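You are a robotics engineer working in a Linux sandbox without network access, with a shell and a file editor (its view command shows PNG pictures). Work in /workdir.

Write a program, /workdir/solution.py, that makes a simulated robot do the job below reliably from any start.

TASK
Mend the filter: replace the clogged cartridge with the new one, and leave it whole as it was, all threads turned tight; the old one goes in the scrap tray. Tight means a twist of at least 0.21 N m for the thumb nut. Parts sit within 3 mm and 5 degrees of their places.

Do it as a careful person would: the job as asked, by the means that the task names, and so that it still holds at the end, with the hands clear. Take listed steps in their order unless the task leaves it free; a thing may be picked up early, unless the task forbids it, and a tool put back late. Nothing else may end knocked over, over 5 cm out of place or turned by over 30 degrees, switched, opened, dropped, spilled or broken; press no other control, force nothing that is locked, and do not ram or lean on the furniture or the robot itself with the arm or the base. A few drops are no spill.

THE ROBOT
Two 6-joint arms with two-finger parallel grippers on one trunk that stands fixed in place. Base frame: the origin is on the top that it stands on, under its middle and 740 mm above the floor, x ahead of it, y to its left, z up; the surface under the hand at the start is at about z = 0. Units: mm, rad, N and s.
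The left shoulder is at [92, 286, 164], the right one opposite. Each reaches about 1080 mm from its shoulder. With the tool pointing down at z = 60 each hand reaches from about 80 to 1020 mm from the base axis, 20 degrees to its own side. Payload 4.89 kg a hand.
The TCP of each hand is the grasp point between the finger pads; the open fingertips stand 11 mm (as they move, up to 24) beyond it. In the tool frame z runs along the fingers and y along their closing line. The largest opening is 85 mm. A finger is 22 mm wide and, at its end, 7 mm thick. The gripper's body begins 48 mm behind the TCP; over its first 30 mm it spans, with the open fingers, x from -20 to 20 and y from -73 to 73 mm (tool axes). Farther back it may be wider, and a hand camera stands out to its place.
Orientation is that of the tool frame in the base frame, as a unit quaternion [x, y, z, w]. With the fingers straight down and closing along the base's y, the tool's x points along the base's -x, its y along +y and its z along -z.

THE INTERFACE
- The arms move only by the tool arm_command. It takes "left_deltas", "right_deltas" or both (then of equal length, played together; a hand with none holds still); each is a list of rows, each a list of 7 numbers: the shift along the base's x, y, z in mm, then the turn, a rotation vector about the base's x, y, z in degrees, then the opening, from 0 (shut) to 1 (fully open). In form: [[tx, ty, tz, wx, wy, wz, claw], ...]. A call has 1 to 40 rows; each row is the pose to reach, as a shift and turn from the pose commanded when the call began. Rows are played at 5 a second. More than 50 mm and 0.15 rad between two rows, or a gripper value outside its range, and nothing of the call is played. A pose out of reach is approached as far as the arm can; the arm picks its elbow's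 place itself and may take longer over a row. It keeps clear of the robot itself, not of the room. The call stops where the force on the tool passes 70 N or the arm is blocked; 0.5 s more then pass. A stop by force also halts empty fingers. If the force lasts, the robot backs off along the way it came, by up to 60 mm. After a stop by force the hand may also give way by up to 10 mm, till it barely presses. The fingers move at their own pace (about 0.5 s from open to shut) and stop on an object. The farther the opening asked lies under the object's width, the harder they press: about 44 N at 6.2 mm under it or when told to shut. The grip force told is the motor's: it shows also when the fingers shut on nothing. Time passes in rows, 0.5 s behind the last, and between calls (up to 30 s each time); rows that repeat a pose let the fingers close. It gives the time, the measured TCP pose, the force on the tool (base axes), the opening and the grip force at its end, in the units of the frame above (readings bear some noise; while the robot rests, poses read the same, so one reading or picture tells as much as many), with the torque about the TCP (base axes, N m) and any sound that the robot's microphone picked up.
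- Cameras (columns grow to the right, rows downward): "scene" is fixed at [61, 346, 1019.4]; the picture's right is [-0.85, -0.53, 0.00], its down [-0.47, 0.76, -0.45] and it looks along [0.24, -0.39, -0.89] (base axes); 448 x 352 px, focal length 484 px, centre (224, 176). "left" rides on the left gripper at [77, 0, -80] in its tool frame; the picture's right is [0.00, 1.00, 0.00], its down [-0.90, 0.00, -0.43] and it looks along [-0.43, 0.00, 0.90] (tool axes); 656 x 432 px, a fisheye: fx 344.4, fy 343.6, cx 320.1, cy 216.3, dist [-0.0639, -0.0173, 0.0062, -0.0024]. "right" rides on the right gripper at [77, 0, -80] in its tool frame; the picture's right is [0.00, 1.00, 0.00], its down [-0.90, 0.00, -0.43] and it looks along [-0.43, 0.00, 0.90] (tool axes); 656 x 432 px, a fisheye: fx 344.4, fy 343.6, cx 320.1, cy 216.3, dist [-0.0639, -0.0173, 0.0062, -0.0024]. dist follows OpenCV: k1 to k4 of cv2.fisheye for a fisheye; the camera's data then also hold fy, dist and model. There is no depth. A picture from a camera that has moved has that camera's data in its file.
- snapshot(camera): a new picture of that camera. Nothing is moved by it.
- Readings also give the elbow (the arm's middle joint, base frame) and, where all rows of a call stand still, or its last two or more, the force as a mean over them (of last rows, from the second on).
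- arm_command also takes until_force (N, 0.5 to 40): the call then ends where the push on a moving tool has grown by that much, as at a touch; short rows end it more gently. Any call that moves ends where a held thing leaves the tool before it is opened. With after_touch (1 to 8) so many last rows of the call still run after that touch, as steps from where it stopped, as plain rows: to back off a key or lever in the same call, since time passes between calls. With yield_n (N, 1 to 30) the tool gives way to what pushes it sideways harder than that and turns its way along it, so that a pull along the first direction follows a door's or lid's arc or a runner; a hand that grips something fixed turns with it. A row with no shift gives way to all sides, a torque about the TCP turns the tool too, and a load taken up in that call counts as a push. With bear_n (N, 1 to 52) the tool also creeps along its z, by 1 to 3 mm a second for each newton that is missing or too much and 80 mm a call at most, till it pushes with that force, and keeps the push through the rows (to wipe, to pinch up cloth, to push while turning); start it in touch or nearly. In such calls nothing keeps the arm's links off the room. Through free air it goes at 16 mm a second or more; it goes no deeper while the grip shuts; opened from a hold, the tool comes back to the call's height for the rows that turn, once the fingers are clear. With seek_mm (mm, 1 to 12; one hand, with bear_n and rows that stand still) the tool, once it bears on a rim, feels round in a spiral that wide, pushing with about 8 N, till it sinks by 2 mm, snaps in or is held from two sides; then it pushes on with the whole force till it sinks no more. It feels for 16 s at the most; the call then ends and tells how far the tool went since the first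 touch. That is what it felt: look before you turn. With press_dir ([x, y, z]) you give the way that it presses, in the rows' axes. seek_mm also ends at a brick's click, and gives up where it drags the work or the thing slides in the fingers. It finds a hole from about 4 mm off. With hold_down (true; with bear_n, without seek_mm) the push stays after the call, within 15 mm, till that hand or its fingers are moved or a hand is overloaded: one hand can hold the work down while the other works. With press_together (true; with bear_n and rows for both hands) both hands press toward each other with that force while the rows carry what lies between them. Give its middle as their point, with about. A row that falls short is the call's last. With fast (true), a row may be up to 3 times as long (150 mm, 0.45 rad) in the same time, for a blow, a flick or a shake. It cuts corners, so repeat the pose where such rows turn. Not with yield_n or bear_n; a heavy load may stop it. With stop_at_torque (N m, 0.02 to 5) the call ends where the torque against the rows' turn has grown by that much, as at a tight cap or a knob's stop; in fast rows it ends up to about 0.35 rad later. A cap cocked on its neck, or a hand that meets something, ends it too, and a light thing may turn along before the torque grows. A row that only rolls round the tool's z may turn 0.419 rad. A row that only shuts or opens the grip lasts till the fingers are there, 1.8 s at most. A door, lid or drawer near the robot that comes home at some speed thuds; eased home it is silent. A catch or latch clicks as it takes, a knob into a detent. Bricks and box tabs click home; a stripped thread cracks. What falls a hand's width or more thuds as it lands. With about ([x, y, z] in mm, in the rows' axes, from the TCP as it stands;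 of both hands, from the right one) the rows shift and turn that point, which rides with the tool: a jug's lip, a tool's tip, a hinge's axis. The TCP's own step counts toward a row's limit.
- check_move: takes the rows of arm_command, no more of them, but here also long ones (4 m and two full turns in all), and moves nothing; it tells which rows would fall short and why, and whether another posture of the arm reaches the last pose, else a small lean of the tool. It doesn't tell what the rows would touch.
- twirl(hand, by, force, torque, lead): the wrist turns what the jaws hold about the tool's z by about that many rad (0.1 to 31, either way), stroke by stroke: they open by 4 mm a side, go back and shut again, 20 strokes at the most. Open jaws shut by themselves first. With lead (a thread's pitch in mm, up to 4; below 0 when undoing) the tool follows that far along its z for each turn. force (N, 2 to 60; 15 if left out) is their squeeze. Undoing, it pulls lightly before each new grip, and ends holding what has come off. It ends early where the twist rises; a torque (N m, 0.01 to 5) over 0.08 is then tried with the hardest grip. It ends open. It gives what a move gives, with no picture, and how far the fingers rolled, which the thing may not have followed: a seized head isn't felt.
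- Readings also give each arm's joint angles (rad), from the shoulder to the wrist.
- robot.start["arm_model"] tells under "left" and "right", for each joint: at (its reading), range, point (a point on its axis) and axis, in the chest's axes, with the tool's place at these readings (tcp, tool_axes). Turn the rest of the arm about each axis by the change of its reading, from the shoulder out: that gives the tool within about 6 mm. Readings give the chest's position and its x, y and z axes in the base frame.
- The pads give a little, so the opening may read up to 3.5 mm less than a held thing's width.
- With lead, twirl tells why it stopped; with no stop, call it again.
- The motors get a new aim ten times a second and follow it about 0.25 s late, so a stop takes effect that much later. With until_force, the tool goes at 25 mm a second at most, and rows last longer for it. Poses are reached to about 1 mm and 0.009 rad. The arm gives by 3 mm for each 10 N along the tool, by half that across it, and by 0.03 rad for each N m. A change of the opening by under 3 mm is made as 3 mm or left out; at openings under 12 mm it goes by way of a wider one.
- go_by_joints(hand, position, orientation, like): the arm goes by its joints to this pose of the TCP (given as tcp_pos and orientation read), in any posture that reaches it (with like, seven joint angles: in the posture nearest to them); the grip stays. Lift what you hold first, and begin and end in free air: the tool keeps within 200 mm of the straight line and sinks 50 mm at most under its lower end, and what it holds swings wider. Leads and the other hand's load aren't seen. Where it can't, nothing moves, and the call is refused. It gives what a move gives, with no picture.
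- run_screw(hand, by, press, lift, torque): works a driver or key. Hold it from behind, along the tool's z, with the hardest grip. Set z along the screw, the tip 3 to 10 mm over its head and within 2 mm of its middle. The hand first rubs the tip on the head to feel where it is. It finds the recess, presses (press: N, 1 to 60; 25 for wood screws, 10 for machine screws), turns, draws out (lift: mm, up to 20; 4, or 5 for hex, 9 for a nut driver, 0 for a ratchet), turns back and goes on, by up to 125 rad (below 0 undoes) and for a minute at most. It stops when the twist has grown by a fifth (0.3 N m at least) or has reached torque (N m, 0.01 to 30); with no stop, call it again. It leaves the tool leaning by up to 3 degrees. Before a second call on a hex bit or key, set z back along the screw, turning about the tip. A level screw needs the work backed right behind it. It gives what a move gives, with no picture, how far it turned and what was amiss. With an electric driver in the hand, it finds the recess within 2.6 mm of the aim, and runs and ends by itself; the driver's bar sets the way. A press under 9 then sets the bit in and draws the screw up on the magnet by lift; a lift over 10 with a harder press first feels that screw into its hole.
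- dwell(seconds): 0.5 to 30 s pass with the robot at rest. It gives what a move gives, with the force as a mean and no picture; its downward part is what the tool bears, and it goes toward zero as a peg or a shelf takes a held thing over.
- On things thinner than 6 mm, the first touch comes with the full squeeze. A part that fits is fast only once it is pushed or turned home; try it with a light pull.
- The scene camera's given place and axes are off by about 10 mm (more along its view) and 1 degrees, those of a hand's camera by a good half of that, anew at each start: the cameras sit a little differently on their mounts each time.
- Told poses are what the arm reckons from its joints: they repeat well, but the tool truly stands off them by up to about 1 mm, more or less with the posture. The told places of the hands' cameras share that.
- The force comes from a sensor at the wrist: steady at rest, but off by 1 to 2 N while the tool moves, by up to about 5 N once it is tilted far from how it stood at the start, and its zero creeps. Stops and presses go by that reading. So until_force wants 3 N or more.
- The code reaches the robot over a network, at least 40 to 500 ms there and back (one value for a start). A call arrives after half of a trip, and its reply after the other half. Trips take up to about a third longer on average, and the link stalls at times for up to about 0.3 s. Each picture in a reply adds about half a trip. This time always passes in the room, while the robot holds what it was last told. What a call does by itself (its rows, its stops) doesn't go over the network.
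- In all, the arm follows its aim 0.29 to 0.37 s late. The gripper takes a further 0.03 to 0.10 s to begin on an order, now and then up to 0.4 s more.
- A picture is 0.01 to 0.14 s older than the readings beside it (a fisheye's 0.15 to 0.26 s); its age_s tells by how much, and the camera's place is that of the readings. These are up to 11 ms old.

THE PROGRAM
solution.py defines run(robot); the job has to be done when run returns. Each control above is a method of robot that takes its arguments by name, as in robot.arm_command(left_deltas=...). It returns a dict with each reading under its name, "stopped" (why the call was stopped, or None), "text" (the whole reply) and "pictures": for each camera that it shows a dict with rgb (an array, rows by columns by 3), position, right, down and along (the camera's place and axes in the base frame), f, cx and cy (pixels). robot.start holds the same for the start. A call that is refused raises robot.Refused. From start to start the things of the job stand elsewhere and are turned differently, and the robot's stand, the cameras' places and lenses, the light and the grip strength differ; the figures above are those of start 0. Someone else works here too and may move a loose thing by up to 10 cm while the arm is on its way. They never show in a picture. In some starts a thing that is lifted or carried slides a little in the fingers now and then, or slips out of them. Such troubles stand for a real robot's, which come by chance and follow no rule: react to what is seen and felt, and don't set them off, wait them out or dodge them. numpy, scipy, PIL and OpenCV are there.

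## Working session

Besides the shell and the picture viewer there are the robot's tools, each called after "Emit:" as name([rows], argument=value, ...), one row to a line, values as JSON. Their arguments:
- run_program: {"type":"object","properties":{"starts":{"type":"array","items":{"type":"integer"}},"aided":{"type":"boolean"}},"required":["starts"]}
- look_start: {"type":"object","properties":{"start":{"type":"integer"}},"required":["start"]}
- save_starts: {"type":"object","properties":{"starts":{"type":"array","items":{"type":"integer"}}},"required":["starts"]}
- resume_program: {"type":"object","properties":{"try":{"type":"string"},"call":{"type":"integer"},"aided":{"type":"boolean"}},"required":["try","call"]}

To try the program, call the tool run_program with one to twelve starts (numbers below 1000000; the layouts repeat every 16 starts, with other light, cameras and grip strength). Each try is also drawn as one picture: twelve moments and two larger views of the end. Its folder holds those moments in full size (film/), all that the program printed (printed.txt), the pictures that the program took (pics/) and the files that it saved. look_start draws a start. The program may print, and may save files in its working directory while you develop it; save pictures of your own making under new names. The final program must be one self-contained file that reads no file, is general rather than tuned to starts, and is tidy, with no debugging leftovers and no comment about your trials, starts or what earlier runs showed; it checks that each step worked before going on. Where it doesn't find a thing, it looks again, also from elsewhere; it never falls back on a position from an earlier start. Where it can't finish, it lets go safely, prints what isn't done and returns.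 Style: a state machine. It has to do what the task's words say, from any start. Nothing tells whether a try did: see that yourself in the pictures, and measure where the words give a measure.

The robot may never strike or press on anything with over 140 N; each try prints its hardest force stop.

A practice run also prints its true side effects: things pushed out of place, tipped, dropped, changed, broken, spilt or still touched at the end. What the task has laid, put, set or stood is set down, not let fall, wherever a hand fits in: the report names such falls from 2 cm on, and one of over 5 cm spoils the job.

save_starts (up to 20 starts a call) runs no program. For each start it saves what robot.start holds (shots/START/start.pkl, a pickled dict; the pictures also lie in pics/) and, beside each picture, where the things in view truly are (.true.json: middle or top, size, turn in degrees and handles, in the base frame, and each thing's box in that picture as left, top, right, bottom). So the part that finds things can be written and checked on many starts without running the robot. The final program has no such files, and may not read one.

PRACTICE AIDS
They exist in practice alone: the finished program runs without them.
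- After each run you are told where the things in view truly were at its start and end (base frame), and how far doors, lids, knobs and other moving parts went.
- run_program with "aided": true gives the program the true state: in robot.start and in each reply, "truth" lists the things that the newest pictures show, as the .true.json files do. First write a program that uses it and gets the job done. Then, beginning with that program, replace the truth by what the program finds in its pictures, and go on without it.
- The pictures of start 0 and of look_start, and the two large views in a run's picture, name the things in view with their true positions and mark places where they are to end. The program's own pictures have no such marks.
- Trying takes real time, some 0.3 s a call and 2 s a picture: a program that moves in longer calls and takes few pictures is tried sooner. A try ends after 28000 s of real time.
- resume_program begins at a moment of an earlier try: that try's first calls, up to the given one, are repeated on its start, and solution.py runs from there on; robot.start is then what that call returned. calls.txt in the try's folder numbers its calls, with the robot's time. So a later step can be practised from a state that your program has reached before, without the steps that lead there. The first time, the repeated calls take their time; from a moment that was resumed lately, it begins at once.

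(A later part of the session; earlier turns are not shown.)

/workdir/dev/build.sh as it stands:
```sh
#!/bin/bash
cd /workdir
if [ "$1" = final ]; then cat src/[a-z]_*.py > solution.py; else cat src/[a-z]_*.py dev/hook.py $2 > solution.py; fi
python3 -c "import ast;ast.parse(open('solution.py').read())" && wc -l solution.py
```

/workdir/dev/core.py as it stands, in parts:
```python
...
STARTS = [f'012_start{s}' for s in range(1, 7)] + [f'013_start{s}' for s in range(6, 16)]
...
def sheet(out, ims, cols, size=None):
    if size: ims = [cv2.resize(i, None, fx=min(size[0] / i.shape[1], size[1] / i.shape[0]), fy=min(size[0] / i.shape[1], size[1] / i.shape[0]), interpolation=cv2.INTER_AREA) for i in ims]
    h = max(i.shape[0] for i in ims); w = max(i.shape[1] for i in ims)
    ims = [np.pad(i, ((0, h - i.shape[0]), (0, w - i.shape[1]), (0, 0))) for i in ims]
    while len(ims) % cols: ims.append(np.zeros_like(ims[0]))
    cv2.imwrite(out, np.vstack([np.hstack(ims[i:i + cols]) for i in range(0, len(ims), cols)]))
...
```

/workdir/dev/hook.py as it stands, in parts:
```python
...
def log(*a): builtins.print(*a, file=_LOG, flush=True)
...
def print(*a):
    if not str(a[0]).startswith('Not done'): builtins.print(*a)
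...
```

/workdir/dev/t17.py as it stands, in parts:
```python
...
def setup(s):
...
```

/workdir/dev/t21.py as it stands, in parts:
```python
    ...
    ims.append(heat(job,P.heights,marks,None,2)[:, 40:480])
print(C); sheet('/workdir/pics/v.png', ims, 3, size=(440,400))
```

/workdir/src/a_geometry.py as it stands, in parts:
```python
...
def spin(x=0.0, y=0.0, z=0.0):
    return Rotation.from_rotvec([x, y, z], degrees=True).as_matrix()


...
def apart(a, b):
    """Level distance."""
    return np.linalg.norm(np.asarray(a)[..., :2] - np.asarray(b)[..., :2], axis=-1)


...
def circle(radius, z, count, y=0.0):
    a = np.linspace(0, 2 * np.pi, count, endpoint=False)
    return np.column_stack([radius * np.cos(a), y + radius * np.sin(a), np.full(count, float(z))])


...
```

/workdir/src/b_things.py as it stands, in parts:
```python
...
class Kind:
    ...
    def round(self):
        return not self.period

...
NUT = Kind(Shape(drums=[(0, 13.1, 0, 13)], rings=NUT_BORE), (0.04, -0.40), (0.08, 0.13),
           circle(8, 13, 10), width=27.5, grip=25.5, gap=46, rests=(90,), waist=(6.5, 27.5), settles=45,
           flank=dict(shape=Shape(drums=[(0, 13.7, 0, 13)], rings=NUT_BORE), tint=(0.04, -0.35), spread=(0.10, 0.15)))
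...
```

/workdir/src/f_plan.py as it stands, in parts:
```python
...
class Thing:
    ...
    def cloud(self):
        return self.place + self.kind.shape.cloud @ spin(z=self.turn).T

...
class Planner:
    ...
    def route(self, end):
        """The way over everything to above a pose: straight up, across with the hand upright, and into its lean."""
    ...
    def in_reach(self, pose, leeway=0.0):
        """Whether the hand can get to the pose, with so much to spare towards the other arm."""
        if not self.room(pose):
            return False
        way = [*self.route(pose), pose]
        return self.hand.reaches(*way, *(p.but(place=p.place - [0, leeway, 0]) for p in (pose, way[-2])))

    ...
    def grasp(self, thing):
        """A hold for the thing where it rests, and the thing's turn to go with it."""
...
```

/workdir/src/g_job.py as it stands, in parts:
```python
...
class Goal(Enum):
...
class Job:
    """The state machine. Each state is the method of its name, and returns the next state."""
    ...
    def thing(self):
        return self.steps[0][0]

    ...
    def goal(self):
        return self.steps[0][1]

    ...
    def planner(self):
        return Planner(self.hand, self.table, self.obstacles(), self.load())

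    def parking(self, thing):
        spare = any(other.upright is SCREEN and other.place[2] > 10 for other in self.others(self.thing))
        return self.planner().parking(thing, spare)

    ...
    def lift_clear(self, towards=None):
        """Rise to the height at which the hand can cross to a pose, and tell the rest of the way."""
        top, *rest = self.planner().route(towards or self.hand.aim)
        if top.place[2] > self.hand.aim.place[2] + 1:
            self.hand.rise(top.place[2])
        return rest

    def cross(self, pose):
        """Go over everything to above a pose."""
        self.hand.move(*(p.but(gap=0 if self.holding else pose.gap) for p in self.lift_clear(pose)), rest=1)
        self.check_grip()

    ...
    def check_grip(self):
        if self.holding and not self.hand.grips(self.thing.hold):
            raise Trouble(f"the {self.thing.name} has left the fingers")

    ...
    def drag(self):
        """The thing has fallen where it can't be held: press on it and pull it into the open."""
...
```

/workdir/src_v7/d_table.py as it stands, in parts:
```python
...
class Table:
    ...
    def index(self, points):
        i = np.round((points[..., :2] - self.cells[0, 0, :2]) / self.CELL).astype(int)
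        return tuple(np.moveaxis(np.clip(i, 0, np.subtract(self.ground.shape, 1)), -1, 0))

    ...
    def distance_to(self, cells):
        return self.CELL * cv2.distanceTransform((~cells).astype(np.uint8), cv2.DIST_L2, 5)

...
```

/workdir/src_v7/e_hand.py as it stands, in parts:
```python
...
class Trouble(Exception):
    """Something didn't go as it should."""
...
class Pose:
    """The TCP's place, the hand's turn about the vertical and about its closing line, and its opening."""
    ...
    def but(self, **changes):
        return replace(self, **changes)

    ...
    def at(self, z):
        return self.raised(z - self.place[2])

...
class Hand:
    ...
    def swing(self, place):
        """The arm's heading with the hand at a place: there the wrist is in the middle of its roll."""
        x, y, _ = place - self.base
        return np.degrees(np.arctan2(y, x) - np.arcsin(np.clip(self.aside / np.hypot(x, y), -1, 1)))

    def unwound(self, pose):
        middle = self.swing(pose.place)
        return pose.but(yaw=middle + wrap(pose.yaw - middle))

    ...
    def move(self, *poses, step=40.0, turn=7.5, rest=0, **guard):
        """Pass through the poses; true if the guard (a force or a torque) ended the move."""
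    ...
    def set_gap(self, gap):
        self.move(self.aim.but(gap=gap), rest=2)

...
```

```bash
cd /workdir/dev; cat > inject4.py <<'E'

# ======================================================================== DEV: drop nuts and the cap again and again, along their ways
_rng = np.random.default_rng()
_INJ = {('left thumb nut', 'TABLE'): 2, ('right thumb nut', 'TABLE'): 1, ('end cap', 'TABLE'): 2, ('end cap', 'SEAT'): 2, ('left thumb nut', 'SEAT'): 1, ('right thumb nut', 'SEAT'): 1}
_carry = Job.carry
def _carry2(self):
    t, hand = self.thing, self.hand
    key = t.name, self.goal.name
    if _INJ.get(key) and self.holding and not t.tip and not self.regrip:
        _INJ[key] -= 1
        self.lift_clear(); self.check_grip()
        far = self.parking(t)[0] if apart(t.place, t.seat) < 100 else t.place
        P = self.planner()
        for _ in range(40):
            place = t.seat + _rng.uniform(0.15, 0.9) * (far - t.seat)
            pose = hand.unwound(Pose(place, hand.swing(place) + _rng.uniform(-120, 120), _rng.uniform(-40, 40))).at(200)
            pose = pose.at(P.route(pose)[-1].place[2])
            if P.in_reach(pose):
                log('   INJECT', t.name, pose)
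                self.cross(pose); hand.move(pose.but(gap=0), step=15, rest=2); hand.set_gap(85); hand.move(hand.aim, rest=3)
                builtins.print('INJECT', t.name, pose.place.round())
                self.states = 0; self.troubles.clear()
                raise Trouble('injected: left the fingers')
        log('   INJECT failed')
    return _carry(self)
Job.carry = _carry2
_right = Job.right
def _right2(self, thing):
    tip = thing.tip; r = _right(self, thing); builtins.print('   right', thing.name, tip, '->', thing.tip if r else None); return r
Job.right = _right2
E
cd ..; dev/build.sh dev dev/inject4.py
```

```text
1612 solution.py
```

Emit:
run_program(starts=[200,205,144,147,150,158], aided=true)

```text
start 200: the program ran to its end; ended at 525 s after 1176 calls; force stops 0; side effects: none; picture: runs/037_start200/film.png
truly, at the start (base frame, mm): new cartridge middle [252.0, -48.0, 40.0], turned -117.0 degrees; blue filter bell middle [310.0, 95.0, 98.0], turned -90.0 degrees; yellow yoke middle [310.0, 95.0, 179.0], turned -90.0 degrees; thumb nut middle [310.0, 157.0, 191.0], turned -90.0 degrees; thumb nut middle [310.0, 33.0, 191.0], turned -90.0 degrees; scrap tray top [389.0, -220.0, 4.0], turned -98.0 degrees; filter leaflet middle [561.0, 119.0, 133.0], turned -100.0 degrees; scrap tray middle [389.0, -220.0, 15.0], turned -98.0 degrees; green bottle middle [335.0, -370.0, 64.0], turned -87.0 degrees
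truly, at the end (base frame, mm): new cartridge middle [252.0, -48.0, 40.0], turned -117.0 degrees; blue filter bell middle [310.0, 95.0, 98.0], turned -90.0 degrees; yellow yoke middle [310.0, 95.0, 179.0], turned -90.0 degrees; thumb nut middle [97.0, -51.0, 7.0], turned 178.0 degrees; thumb nut middle [85.0, -180.0, 7.0], turned -40.0 degrees; scrap tray top [389.0, -220.0, 4.0], turned -98.0 degrees; red bottle middle [330.0, -460.0, 64.0], turned -84.0 degrees; scrap tray middle [389.0, -220.0, 15.0], turned -98.0 degrees; green bottle middle [335.0, -370.0, 64.0], turned -87.0 degrees; blue bottle middle [235.0, -460.0, 64.0], turned -94.0 degrees; yellow bottle middle [240.0, -370.0, 64.0], turned -99.0 degrees; filter leaflet middle [561.0, 119.0, 133.0], turned -100.0 degrees; bottle leaflet middle [579.0, -705.0, 133.0], turned -90.0 degrees
INJECT left thumb nut [181. 113. 241.]
INJECT right thumb nut [272.  43. 243.]
T right thumb nut TABLE search the right thumb nut is nowhere to be seen [ 370. -130.  379.]
T right thumb nut TABLE search the right thumb nut is nowhere to be seen [ 370. -130.  380.]
T right thumb nut TABLE search the right thumb nut is nowhere to be seen [ 370. -130.  379.]
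Stopped: no headway with the right thumb nut.

start 205: the program ran to its end; ended at 1277 s after 808 calls; force stops 0; side effects: none; picture: runs/037_start205/film.png
truly, at the start (base frame, mm): new cartridge middle [248.0, -81.0, 40.0], turned 156.0 degrees; blue filter bell middle [310.0, 95.0, 98.0], turned -90.0 degrees; yellow yoke middle [310.0, 95.0, 179.0], turned -90.0 degrees; thumb nut middle [310.0, 157.0, 191.0], turned -90.0 degrees; thumb nut middle [310.0, 33.0, 191.0], turned -90.0 degrees; scrap tray top [372.0, -180.0, 4.0], turned -109.0 degrees; filter leaflet middle [587.0, -17.0, 133.0], turned -83.0 degrees; green bottle middle [335.0, -370.0, 64.0], turned -87.0 degrees; scrap tray middle [372.0, -180.0, 15.0], turned -109.0 degrees
truly, at the end (base frame, mm): blue filter bell middle [310.0, 94.0, 98.0], turned -90.0 degrees; yellow yoke middle [310.0, 96.0, 179.0], turned -90.0 degrees; thumb nut middle [220.0, 132.0, 7.0], turned 160.0 degrees; thumb nut middle [87.0, -325.0, 7.0], turned 110.0 degrees; clogged cartridge middle [371.0, -180.0, 44.0], turned -90.0 degrees; scrap tray top [372.0, -180.0, 4.0], turned -109.0 degrees; scrap tray middle [372.0, -180.0, 15.0], turned -109.0 degrees; filter leaflet middle [587.0, -17.0, 133.0], turned -83.0 degrees; green bottle middle [335.0, -370.0, 64.0], turned -87.0 degrees; red bottle middle [330.0, -460.0, 64.0], turned -84.0 degrees; yellow bottle middle [240.0, -370.0, 64.0], turned -99.0 degrees; blue bottle middle [235.0, -460.0, 64.0], turned -94.0 degrees; bottle leaflet middle [579.0, -705.0, 133.0], turned -90.0 degrees
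INJECT left thumb nut [215. 125. 242.]
INJECT right thumb nut [255.  36. 240.]
INJECT end cap [136.  89. 248.]
   right end cap 180 -> 132
   right end cap 132 -> 45
.. end cap grip -> LOCATE
INJECT end cap [411. 210. 253.]
INJECT end cap [356. 143. 252.]
INJECT right thumb nut [282.  34. 241.]
T right thumb nut SEAT search the right thumb nut is nowhere to be seen [ 371. -131.  380.]
T right thumb nut SEAT search the right thumb nut is nowhere to be seen [ 371. -132.  380.]
T right thumb nut SEAT search the right thumb nut is nowhere to be seen [ 371. -132.  380.]
T right thumb nut SEAT search the right thumb nut is nowhere to be seen [ 371. -131.  380.]
Stopped: no headway with the right thumb nut.

start 144: the program ran to its end; ended at 1403 s after 785 calls; force stops 0; side effects: filter nut2 was dropped, not set down; filter nut1 was dropped, not set down; picture: runs/037_start144/film.png
truly, at the start (base frame, mm): new cartridge middle [206.0, 170.0, 40.0], turned -67.0 degrees; blue filter bell middle [310.0, 95.0, 98.0], turned -90.0 degrees; yellow yoke middle [310.0, 95.0, 179.0], turned -90.0 degrees; thumb nut middle [310.0, 157.0, 191.0], turned -90.0 degrees; thumb nut middle [310.0, 33.0, 191.0], turned -90.0 degrees; scrap tray top [238.0, -102.0, 4.0], turned -79.0 degrees; filter leaflet middle [621.0, 53.0, 133.0], turned -90.0 degrees; green bottle middle [335.0, -370.0, 64.0], turned -87.0 degrees; scrap tray middle [238.0, -102.0, 15.0], turned -79.0 degrees
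truly, at the end (base frame, mm): blue filter bell middle [310.0, 96.0, 98.0], turned 150.0 degrees; yellow yoke middle [310.0, 94.0, 179.0], turned -90.0 degrees; thumb nut middle [247.0, 105.0, 14.0], turned -84.0 degrees; thumb nut middle [310.0, 33.0, 191.0], turned 132.0 degrees; clogged cartridge middle [235.0, -94.0, 44.0], turned -90.0 degrees; scrap tray top [238.0, -102.0, 4.0], turned -79.0 degrees; filter leaflet middle [622.0, 53.0, 133.0], turned -90.0 degrees; red bottle middle [330.0, -460.0, 64.0], turned -84.0 degrees; green bottle middle [335.0, -370.0, 64.0], turned -87.0 degrees; scrap tray middle [238.0, -102.0, 15.0], turned -79.0 degrees; blue bottle middle [235.0, -460.0, 64.0], turned -94.0 degrees; yellow bottle middle [240.0, -370.0, 64.0], turned -99.0 degrees; bottle leaflet middle [579.0, -705.0, 133.0], turned -90.0 degrees
T left thumb nut TABLE gauge the filter can't be made out from close by [296.  98. 270.]
INJECT left thumb nut [282. 133. 241.]
.. new cartridge make_room -> LOCATE
.. new cartridge make_room -> LOCATE
INJECT right thumb nut [349. -54. 243.]
INJECT end cap [400.   7. 249.]
INJECT end cap [365.  60. 252.]
INJECT end cap [385. -19. 247.]
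INJECT right thumb nut [379. -76. 243.]
INJECT left thumb nut [258. 165. 241.]
T left thumb nut SEAT search the left thumb nut is nowhere to be seen [ 370. -130.  380.]
T left thumb nut SEAT search the left thumb nut is nowhere to be seen [ 370. -130.  380.]
T left thumb nut SEAT search the left thumb nut is nowhere to be seen [ 370. -130.  380.]
Stopped: no headway with the left thumb nut.

start 147: the program ran to its end; ended at 600 s after 417 calls; force stops 0; side effects: none; picture: runs/037_start147/film.png
truly, at the start (base frame, mm): new cartridge middle [223.0, -113.0, 40.0], turned 161.0 degrees; blue filter bell middle [310.0, 95.0, 98.0], turned -90.0 degrees; yellow yoke middle [310.0, 95.0, 179.0], turned -90.0 degrees; thumb nut middle [310.0, 157.0, 191.0], turned -90.0 degrees; thumb nut middle [310.0, 33.0, 191.0], turned -90.0 degrees; scrap tray top [352.0, -100.0, 4.0], turned 6.0 degrees; filter leaflet middle [617.0, -12.0, 133.0], turned -85.0 degrees; green bottle middle [335.0, -370.0, 64.0], turned -87.0 degrees; scrap tray middle [352.0, -100.0, 15.0], turned 6.0 degrees; red bottle middle [330.0, -460.0, 64.0], turned -84.0 degrees; yellow bottle middle [240.0, -370.0, 64.0], turned -99.0 degrees
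truly, at the end (base frame, mm): new cartridge middle [223.0, -113.0, 40.0], turned 161.0 degrees; blue filter bell middle [310.0, 95.0, 98.0], turned -90.0 degrees; yellow yoke middle [310.0, 95.0, 179.0], turned -90.0 degrees; thumb nut middle [275.0, 142.0, 20.0], turned 39.0 degrees; thumb nut middle [310.0, 33.0, 191.0], turned -90.0 degrees; scrap tray top [352.0, -100.0, 4.0], turned 6.0 degrees; red bottle middle [330.0, -460.0, 64.0], turned -84.0 degrees; scrap tray middle [352.0, -100.0, 15.0], turned 6.0 degrees; green bottle middle [335.0, -370.0, 64.0], turned -87.0 degrees; blue bottle middle [235.0, -460.0, 64.0], turned -94.0 degrees; yellow bottle middle [240.0, -370.0, 64.0], turned -99.0 degrees; filter leaflet middle [617.0, -12.0, 133.0], turned -85.0 degrees; bottle leaflet middle [579.0, -705.0, 133.0], turned -90.0 degrees
INJECT left thumb nut [258. 139. 241.]
T left thumb nut TABLE search the left thumb nut is nowhere to be seen [ 370. -130.  380.]
T left thumb nut TABLE search the left thumb nut is nowhere to be seen [ 370. -130.  379.]
T left thumb nut TABLE search the left thumb nut is nowhere to be seen [ 370. -130.  380.]
T left thumb nut TABLE search the left thumb nut is nowhere to be seen [ 370. -130.  380.]
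Stopped: no headway with the left thumb nut.

start 150: the program ran to its end; ended at 719 s after 447 calls; force stops 0; side effects: filter nut1 on the floor; picture: runs/037_start150/film.png
truly, at the start (base frame, mm): new cartridge middle [426.0, -29.0, 40.0], turned -171.0 degrees; blue filter bell middle [310.0, 95.0, 98.0], turned -90.0 degrees; yellow yoke middle [310.0, 95.0, 179.0], turned -90.0 degrees; thumb nut middle [310.0, 157.0, 191.0], turned -90.0 degrees; thumb nut middle [310.0, 33.0, 191.0], turned -90.0 degrees; scrap tray top [343.0, -162.0, 4.0], turned -54.0 degrees; filter leaflet middle [606.0, 172.0, 133.0], turned -93.0 degrees; scrap tray middle [343.0, -162.0, 15.0], turned -54.0 degrees; green bottle middle [335.0, -370.0, 64.0], turned -87.0 degrees
truly, at the end (base frame, mm): new cartridge middle [426.0, -29.0, 40.0], turned -171.0 degrees; blue filter bell middle [310.0, 95.0, 98.0], turned -90.0 degrees; yellow yoke middle [310.0, 95.0, 179.0], turned -90.0 degrees; thumb nut middle [310.0, 33.0, 191.0], turned -90.0 degrees; scrap tray top [343.0, -162.0, 4.0], turned -54.0 degrees; scrap tray middle [343.0, -162.0, 15.0], turned -54.0 degrees; red bottle middle [330.0, -460.0, 64.0], turned -84.0 degrees; green bottle middle [335.0, -370.0, 64.0], turned -87.0 degrees; blue bottle middle [235.0, -460.0, 64.0], turned -94.0 degrees; yellow bottle middle [240.0, -370.0, 64.0], turned -99.0 degrees; bottle leaflet middle [579.0, -705.0, 133.0], turned -90.0 degrees
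INJECT left thumb nut [281. 146. 243.]
T left thumb nut TABLE search the left thumb nut is nowhere to be seen [ 370. -130.  380.]
T left thumb nut TABLE search the left thumb nut is nowhere to be seen [ 370. -130.  380.]
T left thumb nut TABLE search the left thumb nut is nowhere to be seen [ 370. -130.  380.]
T left thumb nut TABLE search the left thumb nut is nowhere to be seen [ 370. -130.  380.]
T left thumb nut TABLE search the left thumb nut is nowhere to be seen [ 369. -130.  380.]
T left thumb nut TABLE search the left thumb nut is nowhere to be seen [ 370. -130.  380.]
Stopped: the left thumb nut is nowhere to be seen.

start 158: the program ran to its end; ended at 1128 s after 544 calls; force stops 0; side effects: filter nut2 on the floor; picture: runs/037_start158/film.png
truly, at the start (base frame, mm): new cartridge middle [177.0, 188.0, 40.0], turned 142.0 degrees; blue filter bell middle [310.0, 145.0, 98.0], turned -90.0 degrees; yellow yoke middle [310.0, 145.0, 179.0], turned -90.0 degrees; thumb nut middle [310.0, 207.0, 191.0], turned -90.0 degrees; thumb nut middle [310.0, 83.0, 191.0], turned -90.0 degrees; scrap tray top [384.0, -22.0, 4.0], turned -84.0 degrees; green bottle middle [335.0, -320.0, 64.0], turned -87.0 degrees; red bottle middle [330.0, -410.0, 64.0], turned -84.0 degrees
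truly, at the end (base frame, mm): new cartridge middle [177.0, 188.0, 40.0], turned 142.0 degrees; blue filter bell middle [310.0, 145.0, 98.0], turned -90.0 degrees; yellow yoke middle [310.0, 145.0, 179.0], turned -90.0 degrees; thumb nut middle [377.0, 366.0, 7.0], turned 24.0 degrees; scrap tray top [384.0, -22.0, 4.0], turned -84.0 degrees; green bottle middle [335.0, -320.0, 64.0], turned -87.0 degrees; red bottle middle [330.0, -410.0, 64.0], turned -84.0 degrees; scrap tray middle [384.0, -22.0, 15.0], turned -84.0 degrees; yellow bottle middle [240.0, -320.0, 64.0], turned -99.0 degrees; bottle leaflet middle [579.0, -655.0, 133.0], turned -90.0 degrees; blue bottle middle [235.0, -410.0, 64.0], turned -94.0 degrees; filter leaflet middle [595.0, 111.0, 133.0], turned -92.0 degrees
INJECT left thumb nut [380. 361. 242.]
INJECT right thumb nut [254.  75. 241.]
T right thumb nut TABLE search the right thumb nut is nowhere to be seen [ 370. -130.  380.]
T right thumb nut TABLE search the right thumb nut is nowhere to be seen [ 219. -318.  300.]
T right thumb nut TABLE search the right thumb nut is nowhere to be seen [ 249. -353.  300.]
T right thumb nut TABLE search the right thumb nut is nowhere to be seen [ 370. -130.  380.]
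T right thumb nut TABLE search the right thumb nut is nowhere to be seen [ 370. -130.  380.]
T right thumb nut TABLE search the right thumb nut is nowhere to be seen [ 371. -130.  380.]
Stopped: the right thumb nut is nowhere to be seen.
```

```bash
cd /workdir/dev; cat slips.py; python3 slips.py 2>&1 | tail -70
```

```text
import re,glob,sys
for d in sorted(sum((glob.glob(f'/workdir/runs/{r}_start*') for r in sys.argv[1:]),[])):
    try: L=open(d+'/log.txt').read().split('\n')
    except: continue
    state=''
    for i,l in enumerate(L):
        if l[:1].isupper() and not l.startswith(('RECOVER','SEARCH')): state=l
        if 'TROUBLE' in l and 'left the' in l:
            tcp=next((re.search(r'tcp (\[.*?\])',k).group(1) for k in L[i-1:i-3:-1] if 'tcp [' in k),'?')
            tr=next((k.split('TRUE')[1] for k in L[i+1:i+40] if 'TRUE' in k and ('spot' in k or 'fit' in k)),'?')
            print(d.split('/')[-1][:14].ljust(14),state.split(' t=')[0][:30].ljust(30),'from',re.sub(r'\s+',' ',re.search(r'aim=(\[.*?\])',state).group(1)),'stop',tcp,'->',tr)
```

```bash
cd /workdir; for s in 200 205 144 147; do echo == $s; grep -nE "INJECT|^SEARCH|^DRAG|^MAKE|spot#|TROUBLE" runs/037_start$s/log.txt | cut -c1-210 | tail -n +3 | awk 'NR<=60' | grep -v "False" | tail -22; done
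```

```text
== 200
337:DRAG right thumb nut/TABLE t=335.8 call=342 aim=[270. 160. 380.] yaw=-127 pitch=0 place=[  90.1 -171.7    0. ] tip=90 turn=-116
346:MAKE_ROOM right thumb nut/TABLE t=335.8 call=350 aim=[270. 160. 380.] yaw=-127 pitch=0 place=[  90.1 -171.7    0. ] tip=90 turn=-116
347:SEARCH right thumb nut/TABLE t=335.8 call=350 aim=[270. 160. 380.] yaw=-127 pitch=0 place=[  90.1 -171.7    0. ] tip=90 turn=-116
348:   spot#353 right thumb nut True [  84.6 -179.4    0. ] tip 0.0 turn -116 TRUE [85.0, -180.0] z0.0 tilt 180 yaw -40.0
380:MAKE_ROOM right thumb nut/TABLE t=340.1 call=383 aim=[230. -40. 380.] yaw=-154 pitch=0 place=[  84.6 -179.4    0. ] tip=0.0 turn=-116
381:SEARCH right thumb nut/TABLE t=340.1 call=383 aim=[230. -40. 380.] yaw=-154 pitch=0 place=[  84.6 -179.4    0. ] tip=0.0 turn=-116
382:   spot#386 right thumb nut True [  84.3 -179.4    0. ] tip 0.0 turn -116 TRUE [85.0, -180.0] z0.0 tilt 180 yaw -40.0
414:MAKE_ROOM right thumb nut/TABLE t=345.0 call=416 aim=[ 370. -130.  380.] yaw=-148 pitch=0 place=[  84.3 -179.4    0. ] tip=0.0 turn=-116
415:SEARCH right thumb nut/TABLE t=345.0 call=416 aim=[ 370. -130.  380.] yaw=-148 pitch=0 place=[  84.3 -179.4    0. ] tip=0.0 turn=-116
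416:   TROUBLE the right thumb nut is nowhere to be seen
449:MAKE_ROOM right thumb nut/TABLE t=349.5 call=447 aim=[ 370. -130.  380.] yaw=-148 pitch=0 place=[  84.3 -179.4    0. ] tip=0.0 turn=-116
450:SEARCH right thumb nut/TABLE t=349.5 call=447 aim=[ 370. -130.  380.] yaw=-148 pitch=0 place=[  84.3 -179.4    0. ] tip=0.0 turn=-116
451:   spot#450 right thumb nut True [  85.6 -179.9    0. ] tip 0.0 turn -116 TRUE [85.0, -180.0] z0.0 tilt 180 yaw -40.0
483:MAKE_ROOM right thumb nut/TABLE t=355.9 call=480 aim=[ 370. -130.  320.] yaw=-48 pitch=0 place=[  85.6 -179.9    0. ] tip=0.0 turn=-116
484:SEARCH right thumb nut/TABLE t=355.9 call=480 aim=[ 370. -130.  320.] yaw=-48 pitch=0 place=[  85.6 -179.9    0. ] tip=0.0 turn=-116
485:   spot#483 right thumb nut True [  85.2 -179.3    0. ] tip 0.0 turn -116 TRUE [85.0, -180.0] z0.0 tilt 180 yaw -40.0
517:MAKE_ROOM right thumb nut/TABLE t=363.5 call=513 aim=[ 370. -130.  320.] yaw=72 pitch=0 place=[  85.2 -179.3    0. ] tip=0.0 turn=-116
518:SEARCH right thumb nut/TABLE t=363.5 call=513 aim=[ 370. -130.  320.] yaw=72 pitch=0 place=[  85.2 -179.3    0. ] tip=0.0 turn=-116
519:   spot#516 right thumb nut True [  84.1 -179.5    0. ] tip 0.0 turn -116 TRUE [85.0, -180.0] z0.0 tilt 180 yaw -40.0
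551:MAKE_ROOM right thumb nut/TABLE t=373.6 call=546 aim=[ 370. -130.  320.] yaw=-168 pitch=0 place=[  84.1 -179.5    0. ] tip=0.0 turn=-116
552:SEARCH right thumb nut/TABLE t=373.6 call=546 aim=[ 370. -130.  320.] yaw=-168 pitch=0 place=[  84.1 -179.5    0. ] tip=0.0 turn=-116
554:   spot#552 right thumb nut True [  86.2 -179.5    0. ] tip 0.0 turn -116 TRUE [85.0, -180.0] z0.0 tilt 180 yaw -40.0
== 205
385:SEARCH right thumb nut/SEAT t=905.4 call=479 aim=[ 561.9 -156.6  309.4] yaw=-26 pitch=0 place=[ 232. -421.    0.] tip=90 turn=-40
389:   spot#491 right thumb nut True [ 558.8 -153.6    0. ] tip 90 turn 0 TRUE [220.0, 132.0] z0.0 tilt 0 yaw 160.0
390:   spot#494 right thumb nut True [ 233.6 -420.2    0. ] tip 90 turn -39 TRUE [87.0, -325.0] z0.0 tilt 0 yaw 110.0
393:DRAG right thumb nut/SEAT t=923.4 call=495 aim=[ 558.8 -153.6  309.4] yaw=-27 pitch=0 place=[ 233.6 -420.2    0. ] tip=90 turn=-39
394:MAKE_ROOM right thumb nut/SEAT t=923.4 call=495 aim=[ 558.8 -153.6  309.4] yaw=-27 pitch=0 place=[ 233.6 -420.2    0. ] tip=90 turn=-39
395:SEARCH right thumb nut/SEAT t=923.4 call=495 aim=[ 558.8 -153.6  309.4] yaw=-27 pitch=0 place=[ 233.6 -420.2    0. ] tip=90 turn=-39
397:   spot#501 right thumb nut True [609.9  66.9   0. ] tip 90 turn 8 TRUE [220.0, 132.0] z0.0 tilt 0 yaw 160.0
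400:   spot#510 right thumb nut True [ 550.5 -163.9    0. ] tip 90 turn 20 TRUE [220.0, 132.0] z0.0 tilt 0 yaw 160.0
401:   spot#513 right thumb nut True [ 248.5 -392.9    0. ] tip 90 turn -47 TRUE [87.0, -325.0] z0.0 tilt 0 yaw 110.0
404:DRAG right thumb nut/SEAT t=944.1 call=514 aim=[ 550.5 -163.9  309.4] yaw=-127 pitch=0 place=[ 248.5 -392.9    0. ] tip=90 turn=-47
405:MAKE_ROOM right thumb nut/SEAT t=944.1 call=514 aim=[ 550.5 -163.9  309.4] yaw=-127 pitch=0 place=[ 248.5 -392.9    0. ] tip=90 turn=-47
406:SEARCH right thumb nut/SEAT t=944.1 call=514 aim=[ 550.5 -163.9  309.4] yaw=-127 pitch=0 place=[ 248.5 -392.9    0. ] tip=90 turn=-47
408:   spot#520 right thumb nut True [ 249.4 -404.2    0. ] tip 90 turn -29 TRUE [87.0, -325.0] z0.0 tilt 0 yaw 110.0
411:DRAG right thumb nut/SEAT t=951.1 call=521 aim=[ 370. -130.  380.] yaw=-148 pitch=0 place=[ 249.4 -404.2    0. ] tip=90 turn=-29
412:MAKE_ROOM right thumb nut/SEAT t=951.1 call=521 aim=[ 370. -130.  380.] yaw=-148 pitch=0 place=[ 249.4 -404.2    0. ] tip=90 turn=-29
413:SEARCH right thumb nut/SEAT t=951.1 call=521 aim=[ 370. -130.  380.] yaw=-148 pitch=0 place=[ 249.4 -404.2    0. ] tip=90 turn=-29
414:   TROUBLE the right thumb nut is nowhere to be seen
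416:SEARCH right thumb nut/SEAT t=953.5 call=522 aim=[ 370. -130.  380.] yaw=-148 pitch=0 place=[ 249.4 -404.2    0. ] tip=90 turn=-29
417:   spot#525 right thumb nut True [ 551.2 -126.1    0. ] tip 90 turn 8 TRUE [220.0, 132.0] z0.0 tilt 0 yaw 160.0
418:   spot#528 right thumb nut True [ 228.7 -430.9    0. ] tip 90 turn -36 TRUE [87.0, -325.0] z0.0 tilt 0 yaw 110.0
421:DRAG right thumb nut/SEAT t=961.3 call=529 aim=[ 551.2 -126.1  309.4] yaw=-48 pitch=0 place=[ 228.7 -430.9    0. ] tip=90 turn=-36
422:MAKE_ROOM right thumb nut/SEAT t=961.3 call=529 aim=[ 551.2 -126.1  309.4] yaw=-48 pitch=0 place=[ 228.7 -430.9    0. ] tip=90 turn=-36
== 144
423:   spot#523 left thumb nut True [248.2 104.4   0. ] tip 90 turn 7 TRUE [247.0, 105.0] z-4.0 tilt 90 yaw -84.0
424:   spot#526 left thumb nut True [246.9 104.8   0. ] tip 90 turn 0 TRUE [247.0, 105.0] z-4.0 tilt 90 yaw -84.0
426:DRAG left thumb nut/SEAT t=1087.9 call=526 aim=[248.2 104.4 300. ] yaw=-148 pitch=0 place=[246.9 104.8   0. ] tip=90 turn=-0
427:MAKE_ROOM left thumb nut/SEAT t=1087.9 call=526 aim=[248.2 104.4 300. ] yaw=-148 pitch=0 place=[246.9 104.8   0. ] tip=90 turn=-0
428:SEARCH left thumb nut/SEAT t=1087.9 call=526 aim=[248.2 104.4 300. ] yaw=-148 pitch=0 place=[246.9 104.8   0. ] tip=90 turn=-0
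429:   spot#529 left thumb nut True [248.6 105.2   0. ] tip 90 turn 7 TRUE [247.0, 105.0] z-4.0 tilt 90 yaw -84.0
430:   spot#532 left thumb nut True [247.6 104.9   0. ] tip 90 turn 4 TRUE [247.0, 105.0] z-4.0 tilt 90 yaw -84.0
432:DRAG left thumb nut/SEAT t=1096.3 call=532 aim=[248.6 105.2 300. ] yaw=-19 pitch=0 place=[247.6 104.9   0. ] tip=90 turn=4
433:MAKE_ROOM left thumb nut/SEAT t=1096.3 call=532 aim=[248.6 105.2 300. ] yaw=-19 pitch=0 place=[247.6 104.9   0. ] tip=90 turn=4
434:SEARCH left thumb nut/SEAT t=1096.3 call=532 aim=[248.6 105.2 300. ] yaw=-19 pitch=0 place=[247.6 104.9   0. ] tip=90 turn=4
435:   spot#535 left thumb nut True [248.3 106.    0. ] tip 90 turn 11 TRUE [247.0, 105.0] z-4.0 tilt 90 yaw -84.0
436:   spot#538 left thumb nut True [247.9 104.8   0. ] tip 90 turn 4 TRUE [247.0, 105.0] z-4.0 tilt 90 yaw -84.0
438:DRAG left thumb nut/SEAT t=1102.2 call=538 aim=[248.3 106.  300. ] yaw=3 pitch=0 place=[247.9 104.8   0. ] tip=90 turn=4
439:MAKE_ROOM left thumb nut/SEAT t=1102.2 call=538 aim=[248.3 106.  300. ] yaw=3 pitch=0 place=[247.9 104.8   0. ] tip=90 turn=4
440:SEARCH left thumb nut/SEAT t=1102.2 call=538 aim=[248.3 106.  300. ] yaw=3 pitch=0 place=[247.9 104.8   0. ] tip=90 turn=4
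441:   spot#541 left thumb nut True [248.  105.3   0. ] tip 90 turn 5 TRUE [247.0, 105.0] z-4.0 tilt 90 yaw -84.0
442:   spot#544 left thumb nut True [248.4 105.3   0. ] tip 90 turn 12 TRUE [247.0, 105.0] z-4.0 tilt 90 yaw -84.0
444:DRAG left thumb nut/SEAT t=1108.4 call=544 aim=[248.  105.3 300. ] yaw=-45 pitch=0 place=[248.4 105.3   0. ] tip=90 turn=12
445:MAKE_ROOM left thumb nut/SEAT t=1108.4 call=544 aim=[248.  105.3 300. ] yaw=-45 pitch=0 place=[248.4 105.3   0. ] tip=90 turn=12
446:SEARCH left thumb nut/SEAT t=1108.4 call=544 aim=[248.  105.3 300. ] yaw=-45 pitch=0 place=[248.4 105.3   0. ] tip=90 turn=12
447:   spot#547 left thumb nut True [247.9 104.6   0. ] tip 90 turn 1 TRUE [247.0, 105.0] z-4.0 tilt 90 yaw -84.0
448:   spot#550 left thumb nut True [248.1 105.    0. ] tip 90 turn 8 TRUE [247.0, 105.0] z-4.0 tilt 90 yaw -84.0
== 147
89:DRAG left thumb nut/TABLE t=199.2 call=102 aim=[275.1 140.5 300. ] yaw=3 pitch=0 place=[277.5 141.9   0. ] tip=90 turn=126
90:MAKE_ROOM left thumb nut/TABLE t=199.2 call=102 aim=[275.1 140.5 300. ] yaw=3 pitch=0 place=[277.5 141.9   0. ] tip=90 turn=126
91:SEARCH left thumb nut/TABLE t=199.2 call=102 aim=[275.1 140.5 300. ] yaw=3 pitch=0 place=[277.5 141.9   0. ] tip=90 turn=126
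92:   spot#105 left thumb nut True [276.5 141.5   0. ] tip 90 turn 128 TRUE [275.0, 142.0] z0.0 tilt 90 yaw 39.0
93:   spot#108 left thumb nut True [276.8 141.2   0. ] tip 90 turn 128 TRUE [275.0, 142.0] z0.0 tilt 90 yaw 39.0
95:DRAG left thumb nut/TABLE t=204.5 call=108 aim=[276.5 141.5 300. ] yaw=-27 pitch=0 place=[276.8 141.2   0. ] tip=90 turn=128
96:MAKE_ROOM left thumb nut/TABLE t=204.5 call=108 aim=[276.5 141.5 300. ] yaw=-27 pitch=0 place=[276.8 141.2   0. ] tip=90 turn=128
97:SEARCH left thumb nut/TABLE t=204.5 call=108 aim=[276.5 141.5 300. ] yaw=-27 pitch=0 place=[276.8 141.2   0. ] tip=90 turn=128
98:   spot#111 left thumb nut True [276.5 143.6   0. ] tip 90 turn 133 TRUE [275.0, 142.0] z0.0 tilt 90 yaw 39.0
99:   spot#114 left thumb nut True [275.9 140.7   0. ] tip 90 turn 128 TRUE [275.0, 142.0] z0.0 tilt 90 yaw 39.0
101:DRAG left thumb nut/TABLE t=210.9 call=114 aim=[276.5 143.6 300. ] yaw=-54 pitch=0 place=[275.9 140.7   0. ] tip=90 turn=128
102:MAKE_ROOM left thumb nut/TABLE t=210.9 call=114 aim=[276.5 143.6 300. ] yaw=-54 pitch=0 place=[275.9 140.7   0. ] tip=90 turn=128
103:SEARCH left thumb nut/TABLE t=210.9 call=114 aim=[276.5 143.6 300. ] yaw=-54 pitch=0 place=[275.9 140.7   0. ] tip=90 turn=128
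104:   spot#117 left thumb nut True [655.   73.2   0. ] tip 90 turn 196 TRUE [275.0, 142.0] z0.0 tilt 90 yaw 39.0
107:   spot#126 left thumb nut True [274.5 140.7   0. ] tip 90 turn 132 TRUE [275.0, 142.0] z0.0 tilt 90 yaw 39.0
108:   spot#129 left thumb nut True [274.4 140.5   0. ] tip 90 turn 131 TRUE [275.0, 142.0] z0.0 tilt 90 yaw 39.0
110:DRAG left thumb nut/TABLE t=227.8 call=129 aim=[274.5 140.7 300. ] yaw=-127 pitch=0 place=[274.4 140.5   0. ] tip=90 turn=131
111:MAKE_ROOM left thumb nut/TABLE t=227.8 call=129 aim=[274.5 140.7 300. ] yaw=-127 pitch=0 place=[274.4 140.5   0. ] tip=90 turn=131
112:SEARCH left thumb nut/TABLE t=227.8 call=129 aim=[274.5 140.7 300. ] yaw=-127 pitch=0 place=[274.4 140.5   0. ] tip=90 turn=131
115:   TROUBLE the left thumb nut is nowhere to be seen
117:SEARCH left thumb nut/TABLE t=236.3 call=136 aim=[ 370. -130.  380.] yaw=-148 pitch=0 place=[274.4 140.5   0. ] tip=90 turn=131
119:   spot#142 left thumb nut True [ 584.5 -199.     0. ] tip 90 turn 180 TRUE [310.0, 33.0] z184.0 tilt 0 yaw -90.0
```

```bash
cd /workdir/dev; python3 slips.py 0{14..35} 2>&1 | cut -c1-170 | grep -E "nut|cap|yoke"; echo; python3 slips.py 0{14..35} | awk '{print $3,$4}' | sed 's/\/.*//' | sort | uniq -c; ls -d ../runs/0{14..35}_* | wc -l
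```

```text
015_start103   CARRY end cap/SEAT             from [669.3 252.9 32. ] stop [670.9, 253.4, 95.6] ->  [667.0, 257.0] z0.0 tilt 0 yaw 167.0
015_start106   PUT_DOWN left thumb nut/TABLE  from [156. 76. 239.5] stop [155.9, 76.1, 218.8] ->  [149.0, 82.0] z0.0 tilt 0 yaw -105.0
015_start106   CARRY end cap/SEAT             from [481.2 303.2 32. ] stop [481.5, 303.0, 134.7] ->  [480.0, 304.0] z0.0 tilt 0 yaw -178.0
015_start107   CARRY left thumb nut/SEAT      from [156.6 67.1 25.5] stop [214.6, 101.1, 239.6] ->  [182.0, 92.0] z0.0 tilt 0 yaw -88.0
015_start108   CARRY left thumb nut/SEAT      from [212.4 -39.8 25.5] stop [211.9, -38.9, 146.0] ->  [203.0, -58.0] z0.0 tilt 0 yaw -101.0
015_start109   CARRY left thumb nut/TABLE     from [309.6 156.4 219.4] stop [215.3, 104.6, 239.4] ->  [260.0, -46.0] z0.0 tilt 0 yaw -38.0
016_start109   CARRY left thumb nut/TABLE     from [309.6 156.4 219.4] stop [309.5, 156.5, 239.0] ->  [310.0, 157.0] z190.0 tilt 0 yaw 65.0
016_start113   PUT_DOWN left thumb nut/TABLE  from [368. 252. 239.5] stop [367.9, 252.1, 125.1] ->  [356.0, 259.0] z0.0 tilt 0 yaw -105.0
016_start113   CARRY yoke/TABLE               from [310.5 95.1 198. ] stop [310.7, 95.5, 239.2] ->  [310.0, 95.0] z173.0 tilt 0 yaw -90.0
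016_start113   CARRY end cap/SEAT             from [149. 75.9 32. ] stop [149.6, 75.7, 100.6] ->  [146.0, 76.0] z0.0 tilt 0 yaw -179.0
016_start115   CARRY end cap/SEAT             from [436.3 203.2 32. ] stop [436.2, 202.4, 111.5] ->  [435.0, 203.0] z0.0 tilt 0 yaw -178.0
016_start115   CARRY left thumb nut/SEAT      from [371.2 259.4 25.5] stop [370.7, 259.4, 123.2] ->  [370.0, 258.0] z0.0 tilt 0 yaw -98.0
016_start117   PUT_DOWN end cap/TABLE         from [ 312. -224. 245.] stop [312.9, -224.6, 59.2] ->  [313.0, -225.0] z0.0 tilt 0 yaw 107.0
016_start118   CARRY yoke/TABLE               from [309.5 94.9 198. ] stop [309.8, 94.9, 238.9] ->  [310.0, 95.0] z173.0 tilt 0 yaw -90.0
016_start118   CARRY end cap/TABLE            from [310.2 95. 136. ] stop [277.3, -46.2, 244.6] ->  [281.0, -29.0] z0.0 tilt 0 yaw 172.0
016_start118   CARRY right thumb nut/SEAT     from [200.9 -48.7 25.5] stop [201.5, -49.7, 163.6] ->  [256.0, -23.0] z0.0 tilt 180 yaw 4.0
016_start119   CARRY left thumb nut/SEAT      from [372. 256.2 25.5] stop [371.7, 256.1, 122.4] ->  [372.0, 255.0] z0.0 tilt 0 yaw -104.0
016_start121   PUT_DOWN left thumb nut/TABLE  from [368. 248. 239.5] stop [368.2, 248.1, 218.6] ->  [365.0, 247.0] z0.0 tilt 0 yaw -75.0
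020_start109   CARRY left thumb nut/TABLE     from [309.6 156.7 219.4] stop [341.7, 233.6, 239.1] ->  [340.0, 230.0] z0.0 tilt 0 yaw -93.0
020_start109   CARRY yoke/TABLE               from [309.7 94.3 198. ] stop [309.8, 94.5, 239.0] ->  [309.0, 96.0] z173.0 tilt 0 yaw -90.0
020_start109   CARRY right thumb nut/SEAT     from [184.5 -4.1 25.5] stop [184.5, -3.3, 146.0] ->  [161.0, -17.0] z0.0 tilt 0 yaw -125.0
020_start118   PUT_DOWN end cap/TABLE         from [436. 208. 245.] stop [436.1, 208.1, 173.4] ->  [429.0, 206.0] z0.0 tilt 0 yaw -150.0
020_start126   CARRY yoke/SEAT                from [176.3 -52.5 25. ] stop [176.6, -53.3, 93.8] ->  [178.0, -52.0] z0.0 tilt 0 yaw -43.0
020_start127   CARRY left thumb nut/TABLE     from [309.8 206.4 219.4] stop [336.7, 248.7, 239.2] ->  [310.0, 83.0] z184.0 tilt 0 yaw -90.0
022_start4     CARRY left thumb nut/TABLE     from [309.8 156.9 214.8] stop [309.8, 156.5, 240.0] ->  [310.0, 157.0] z186.0 tilt 0 yaw -145.0
022_start7     CARRY left thumb nut/SEAT      from [148.2 100.3 25.5] stop [148.2, 101.1, 239.7] ->  [150.0, 98.0] z0.0 tilt 0 yaw -104.0
035_start133   CARRY left thumb nut/TABLE     from [309.9 156.8 216.7] stop [310.1, 156.7, 239.5] ->  [310.0, 157.0] z188.0 tilt 0 yaw 155.0
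035_start142   CARRY end cap/SEAT             from [491.7 428.2 32. ] stop [491.3, 428.0, 220.1] ->  [491.0, 430.0] z0.0 tilt 0 yaw -175.0
035_start142   CARRY right thumb nut/SEAT     from [152.2 56.1 25.5] stop [153.1, 56.0, 117.1] ->  [151.0, 55.0] z0.0 tilt 0 yaw -107.0
035_start143   CARRY yoke/TABLE               from [310. 145.1 198. ] stop [309.8, 145.2, 239.7] ->  [310.0, 145.0] z173.0 tilt 0 yaw -90.0

      9 bell
      5 clogged cartridge
      8 end cap
     14 left thumb
      1 new cartridge
      3 right thumb
      8 screen
      5 yoke
93
```

```bash
cd /workdir/dev; sed -n '1,/^for s in STARTS/p' t17.py | head -n -1 > setup17.py; cat > t30.py <<'E'
from setup17 import *
import collections
R=collections.defaultdict(list)
for s in STARTS:
    job = setup(s); out=[]
    while job.steps[0][1] is Goal.TABLE:
        t, g = job.steps[0]; P = job.planner(); t.hold, t.turn = P.grasp(t)
        L = job.parking(t)
        if not L: out.append('NOLAND ' + t.name); break
        free = job.table.distance_to(P.heights > 0)
        way = t.seat + (L[0]-t.seat)*np.linspace(0,1,200)[:,None]
        risk = (free[job.table.index(way)] < 14).mean()*apart(L[0],t.seat)
        R[t.name].append((risk, apart(L[0],t.seat), free[job.table.index(L[0])]))
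        if t.kind is NUT: out.append(f'{L[0][:2].astype(int)} {risk:.0f}')
        t.place, t.turn = L
        job.steps.pop(0)
    print(s[4:], *out, sep='  ')
for k,v in R.items(): print(k, np.mean(v,0).round(), np.min(v,0)[2].round())
E
python3 t30.py
```

```text
start1  [148 100] 73  [416 -72] 44
start2  [160 100] 73  [ 220 -136] 35
start3  [144 100] 72  [164  16] 68
start4  [152  92] 73  [176   4] 70
start5  [352 260] 36  [160 -56] 102
start6  [144 100] 72  [368 300] 161
start6  [372 304] 36  [152 100] 74
start7  [144 100] 72  [ 220 -148] 35
start8  [152  92] 73  [356 -68] 34
start9  [360 264] 37  [356 -52] 35
start10  [148 100] 72  [396 -68] 41
start11  [148 100] 72  [192 -68] 47
start12  [588 352] 58  [ 176 -108] 43
start13  [152  92] 73  [152   8] 69
start14  [392 404] 34  [152  52] 69
start15  [372 312] 36  [176  32] 70
left thumb nut [ 60. 174. 109.] 84.0
right thumb nut [ 62. 162.  82.] 62.0
yoke [ 89. 235.  97.] 56.0
bell [114. 292.  92.] 63.0
screen [106. 236. 108.] 90.0
end cap [109. 236.  80.] 69.0
```

```bash
cd /workdir; grep -nE "TROUBLE|spot#" runs/020_start127/log.txt | head -8 | cut -c1-200; for s in 147 150 158; do grep -E "spot#.*True" runs/037_start$s/log.txt | awk '{print $6,$7,$8,$9,$10,$11}' | cut -c1-22 | sort | uniq -c | sort -rn | head -0; done; grep -hE "spot#.*True" runs/037_start{150,158,205,147}/log.txt | sed 's/.*True \[ *//; s/\] tip/ tip/' | awk '{printf "%d %d %s\n", $1/20, $2/20, $5}' | sort | uniq -c | sort -rn | head -20
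```

```text
5:   spot#19 new cartridge True [392.9 -16.5   0. ] tip 0.0 turn 45 TRUE [393.0, -16.0] z0.0 tilt 0 yaw -45.0
6:   spot#19 scrap tray True [243.4 -86.1   0. ] tip 0.0 turn 45 TRUE [244.0, -86.0] z0.0 tilt 0 yaw -135.0
37:   TROUBLE stopped in row 11 (left hand): the held thing left the tool; the commanded pose is now the measured one
40:   spot#52 left thumb nut False [309.8 206.4 185. ] tip 0.0 turn 45 TRUE [310.0, 83.0] z184.0 tilt 0 yaw -90.0
41:   spot#55 left thumb nut True [173.3 257.    0. ] tip 0.0 turn 45 TRUE [174.0, 256.0] z0.0 tilt 0 yaw -24.0
209:   spot#238 end cap True [ 395.  -233.7    0. ] tip 0.0 turn -15 TRUE [396.0, -233.0] z0.0 tilt 0 yaw -101.0
     45 13 7 90
     33 27 0 90
     20 12 -20 90
     16 11 -21 90
     11 11 -19 90
      9 12 -19 90
      8 27 -6 90
      6 26 -3 90
      6 12 -17 90
      5 27 -3 90
      5 13 6 90
      4 32 3 90
      4 28 3 90
      4 27 -8 90
      4 13 -16 90
      3 4 -16 0.0
      3 31 4 90
      3 30 3 90
      3 29 -9 90
      3 29 -5 90
```

```bash
cd /workdir/dev; cat > t31.py <<'E'
# small things next to or on the filter's foot: can they be held or dragged?
from setup17 import *
import collections, sys
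np.random.seed(3); C=collections.Counter(); ims=[]
name = sys.argv[1]; tips=[int(a) for a in sys.argv[2].split(',')]
for s in STARTS[0:16:4]:
    job = setup(s)
    while job.thing.name != name:
        t, g = job.steps[0]; P = job.planner(); t.hold, t.turn = P.grasp(t); t.place, t.turn = job.parking(t); job.steps.pop(0)
    t = job.thing; P = job.planner(); marks=[]
    hi = job.table.distance_to(P.heights > 8); low = job.table.distance_to(P.heights > 1)
    n=0
    while n<40:
        t.tip, t.turn = np.random.choice(tips), np.random.uniform(0,360)
        t.place = p = job.filter.place*[1,1,0] + [*np.random.uniform(-130,130,2), 0]
        d = low[job.table.index(t.cloud())]
        if hi[job.table.index(t.cloud())].min() <= 0 or d.min() > 25 or (0 < (d==0).mean() < .6): continue
        on = (d==0).any(); n+=1; t0=time.time()
        res='grasp' if P.grasp(t) else 'bad'
        for k in range(3):
            dr = res=='bad' and P.drag(t)
            if not dr: break
            A=spin(z=t.turn); t.place=t.place+A@((dr[1].place-dr[0].place)@A*[1,.5 if t.tip==90 else 1,0])
            if P.grasp(t): res='drag'
        C[('on ' if on else 'by ')+res]+=1; C['maxtime']=max(C['maxtime'],round(time.time()-t0))
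        marks.append((p,{'bad':(255,0,255),'drag':(0,160,0),'grasp':(0,0,0)}[res]))
    H=P.heights; im = cv2.applyColorMap((H / 270 * 255).astype(np.uint8), cv2.COLORMAP_JET); im[H == 0] = 255; im[(H>0)&(H<10)]=200
    im = cv2.resize(im, None, fx=4, fy=4, interpolation=cv2.INTER_NEAREST)
    for p,c in marks: cv2.circle(im, tuple(int(i)*4+2 for i in job.table.index(p)[::-1]), 5, c, -1)
    i,j=[int(k)*4 for k in job.table.index(job.filter.place)]
    ims.append(np.ascontiguousarray(im[i-170:i+170,j-170:j+170][::-1,::-1]))
print(sorted(C.items())); sheet('/workdir/pics/v.png', ims, 4)
E
time python3 t31.py 'left thumb nut' 0; cp ../pics/v.png /tmp/a.png; time python3 t31.py 'left thumb nut' 90; cp ../pics/v.png /tmp/b.png; python3 -c "
import cv2,numpy as np; cv2.imwrite('/workdir/pics/v.png',np.vstack([cv2.imread('/tmp/a.png'),cv2.imread('/tmp/b.png')]))"
```

```text
[('by bad', 39), ('by grasp', 92), ('maxtime', 0), ('on bad', 21), ('on drag', 2), ('on grasp', 6)]
[('by bad', 60), ('by drag', 31), ('by grasp', 36), ('maxtime', 0), ('on bad', 31), ('on drag', 2)]
real	0m10.969s
user	0m10.730s
sys	0m0.084s

real	0m7.213s
user	0m7.212s
sys	0m0.064s
```

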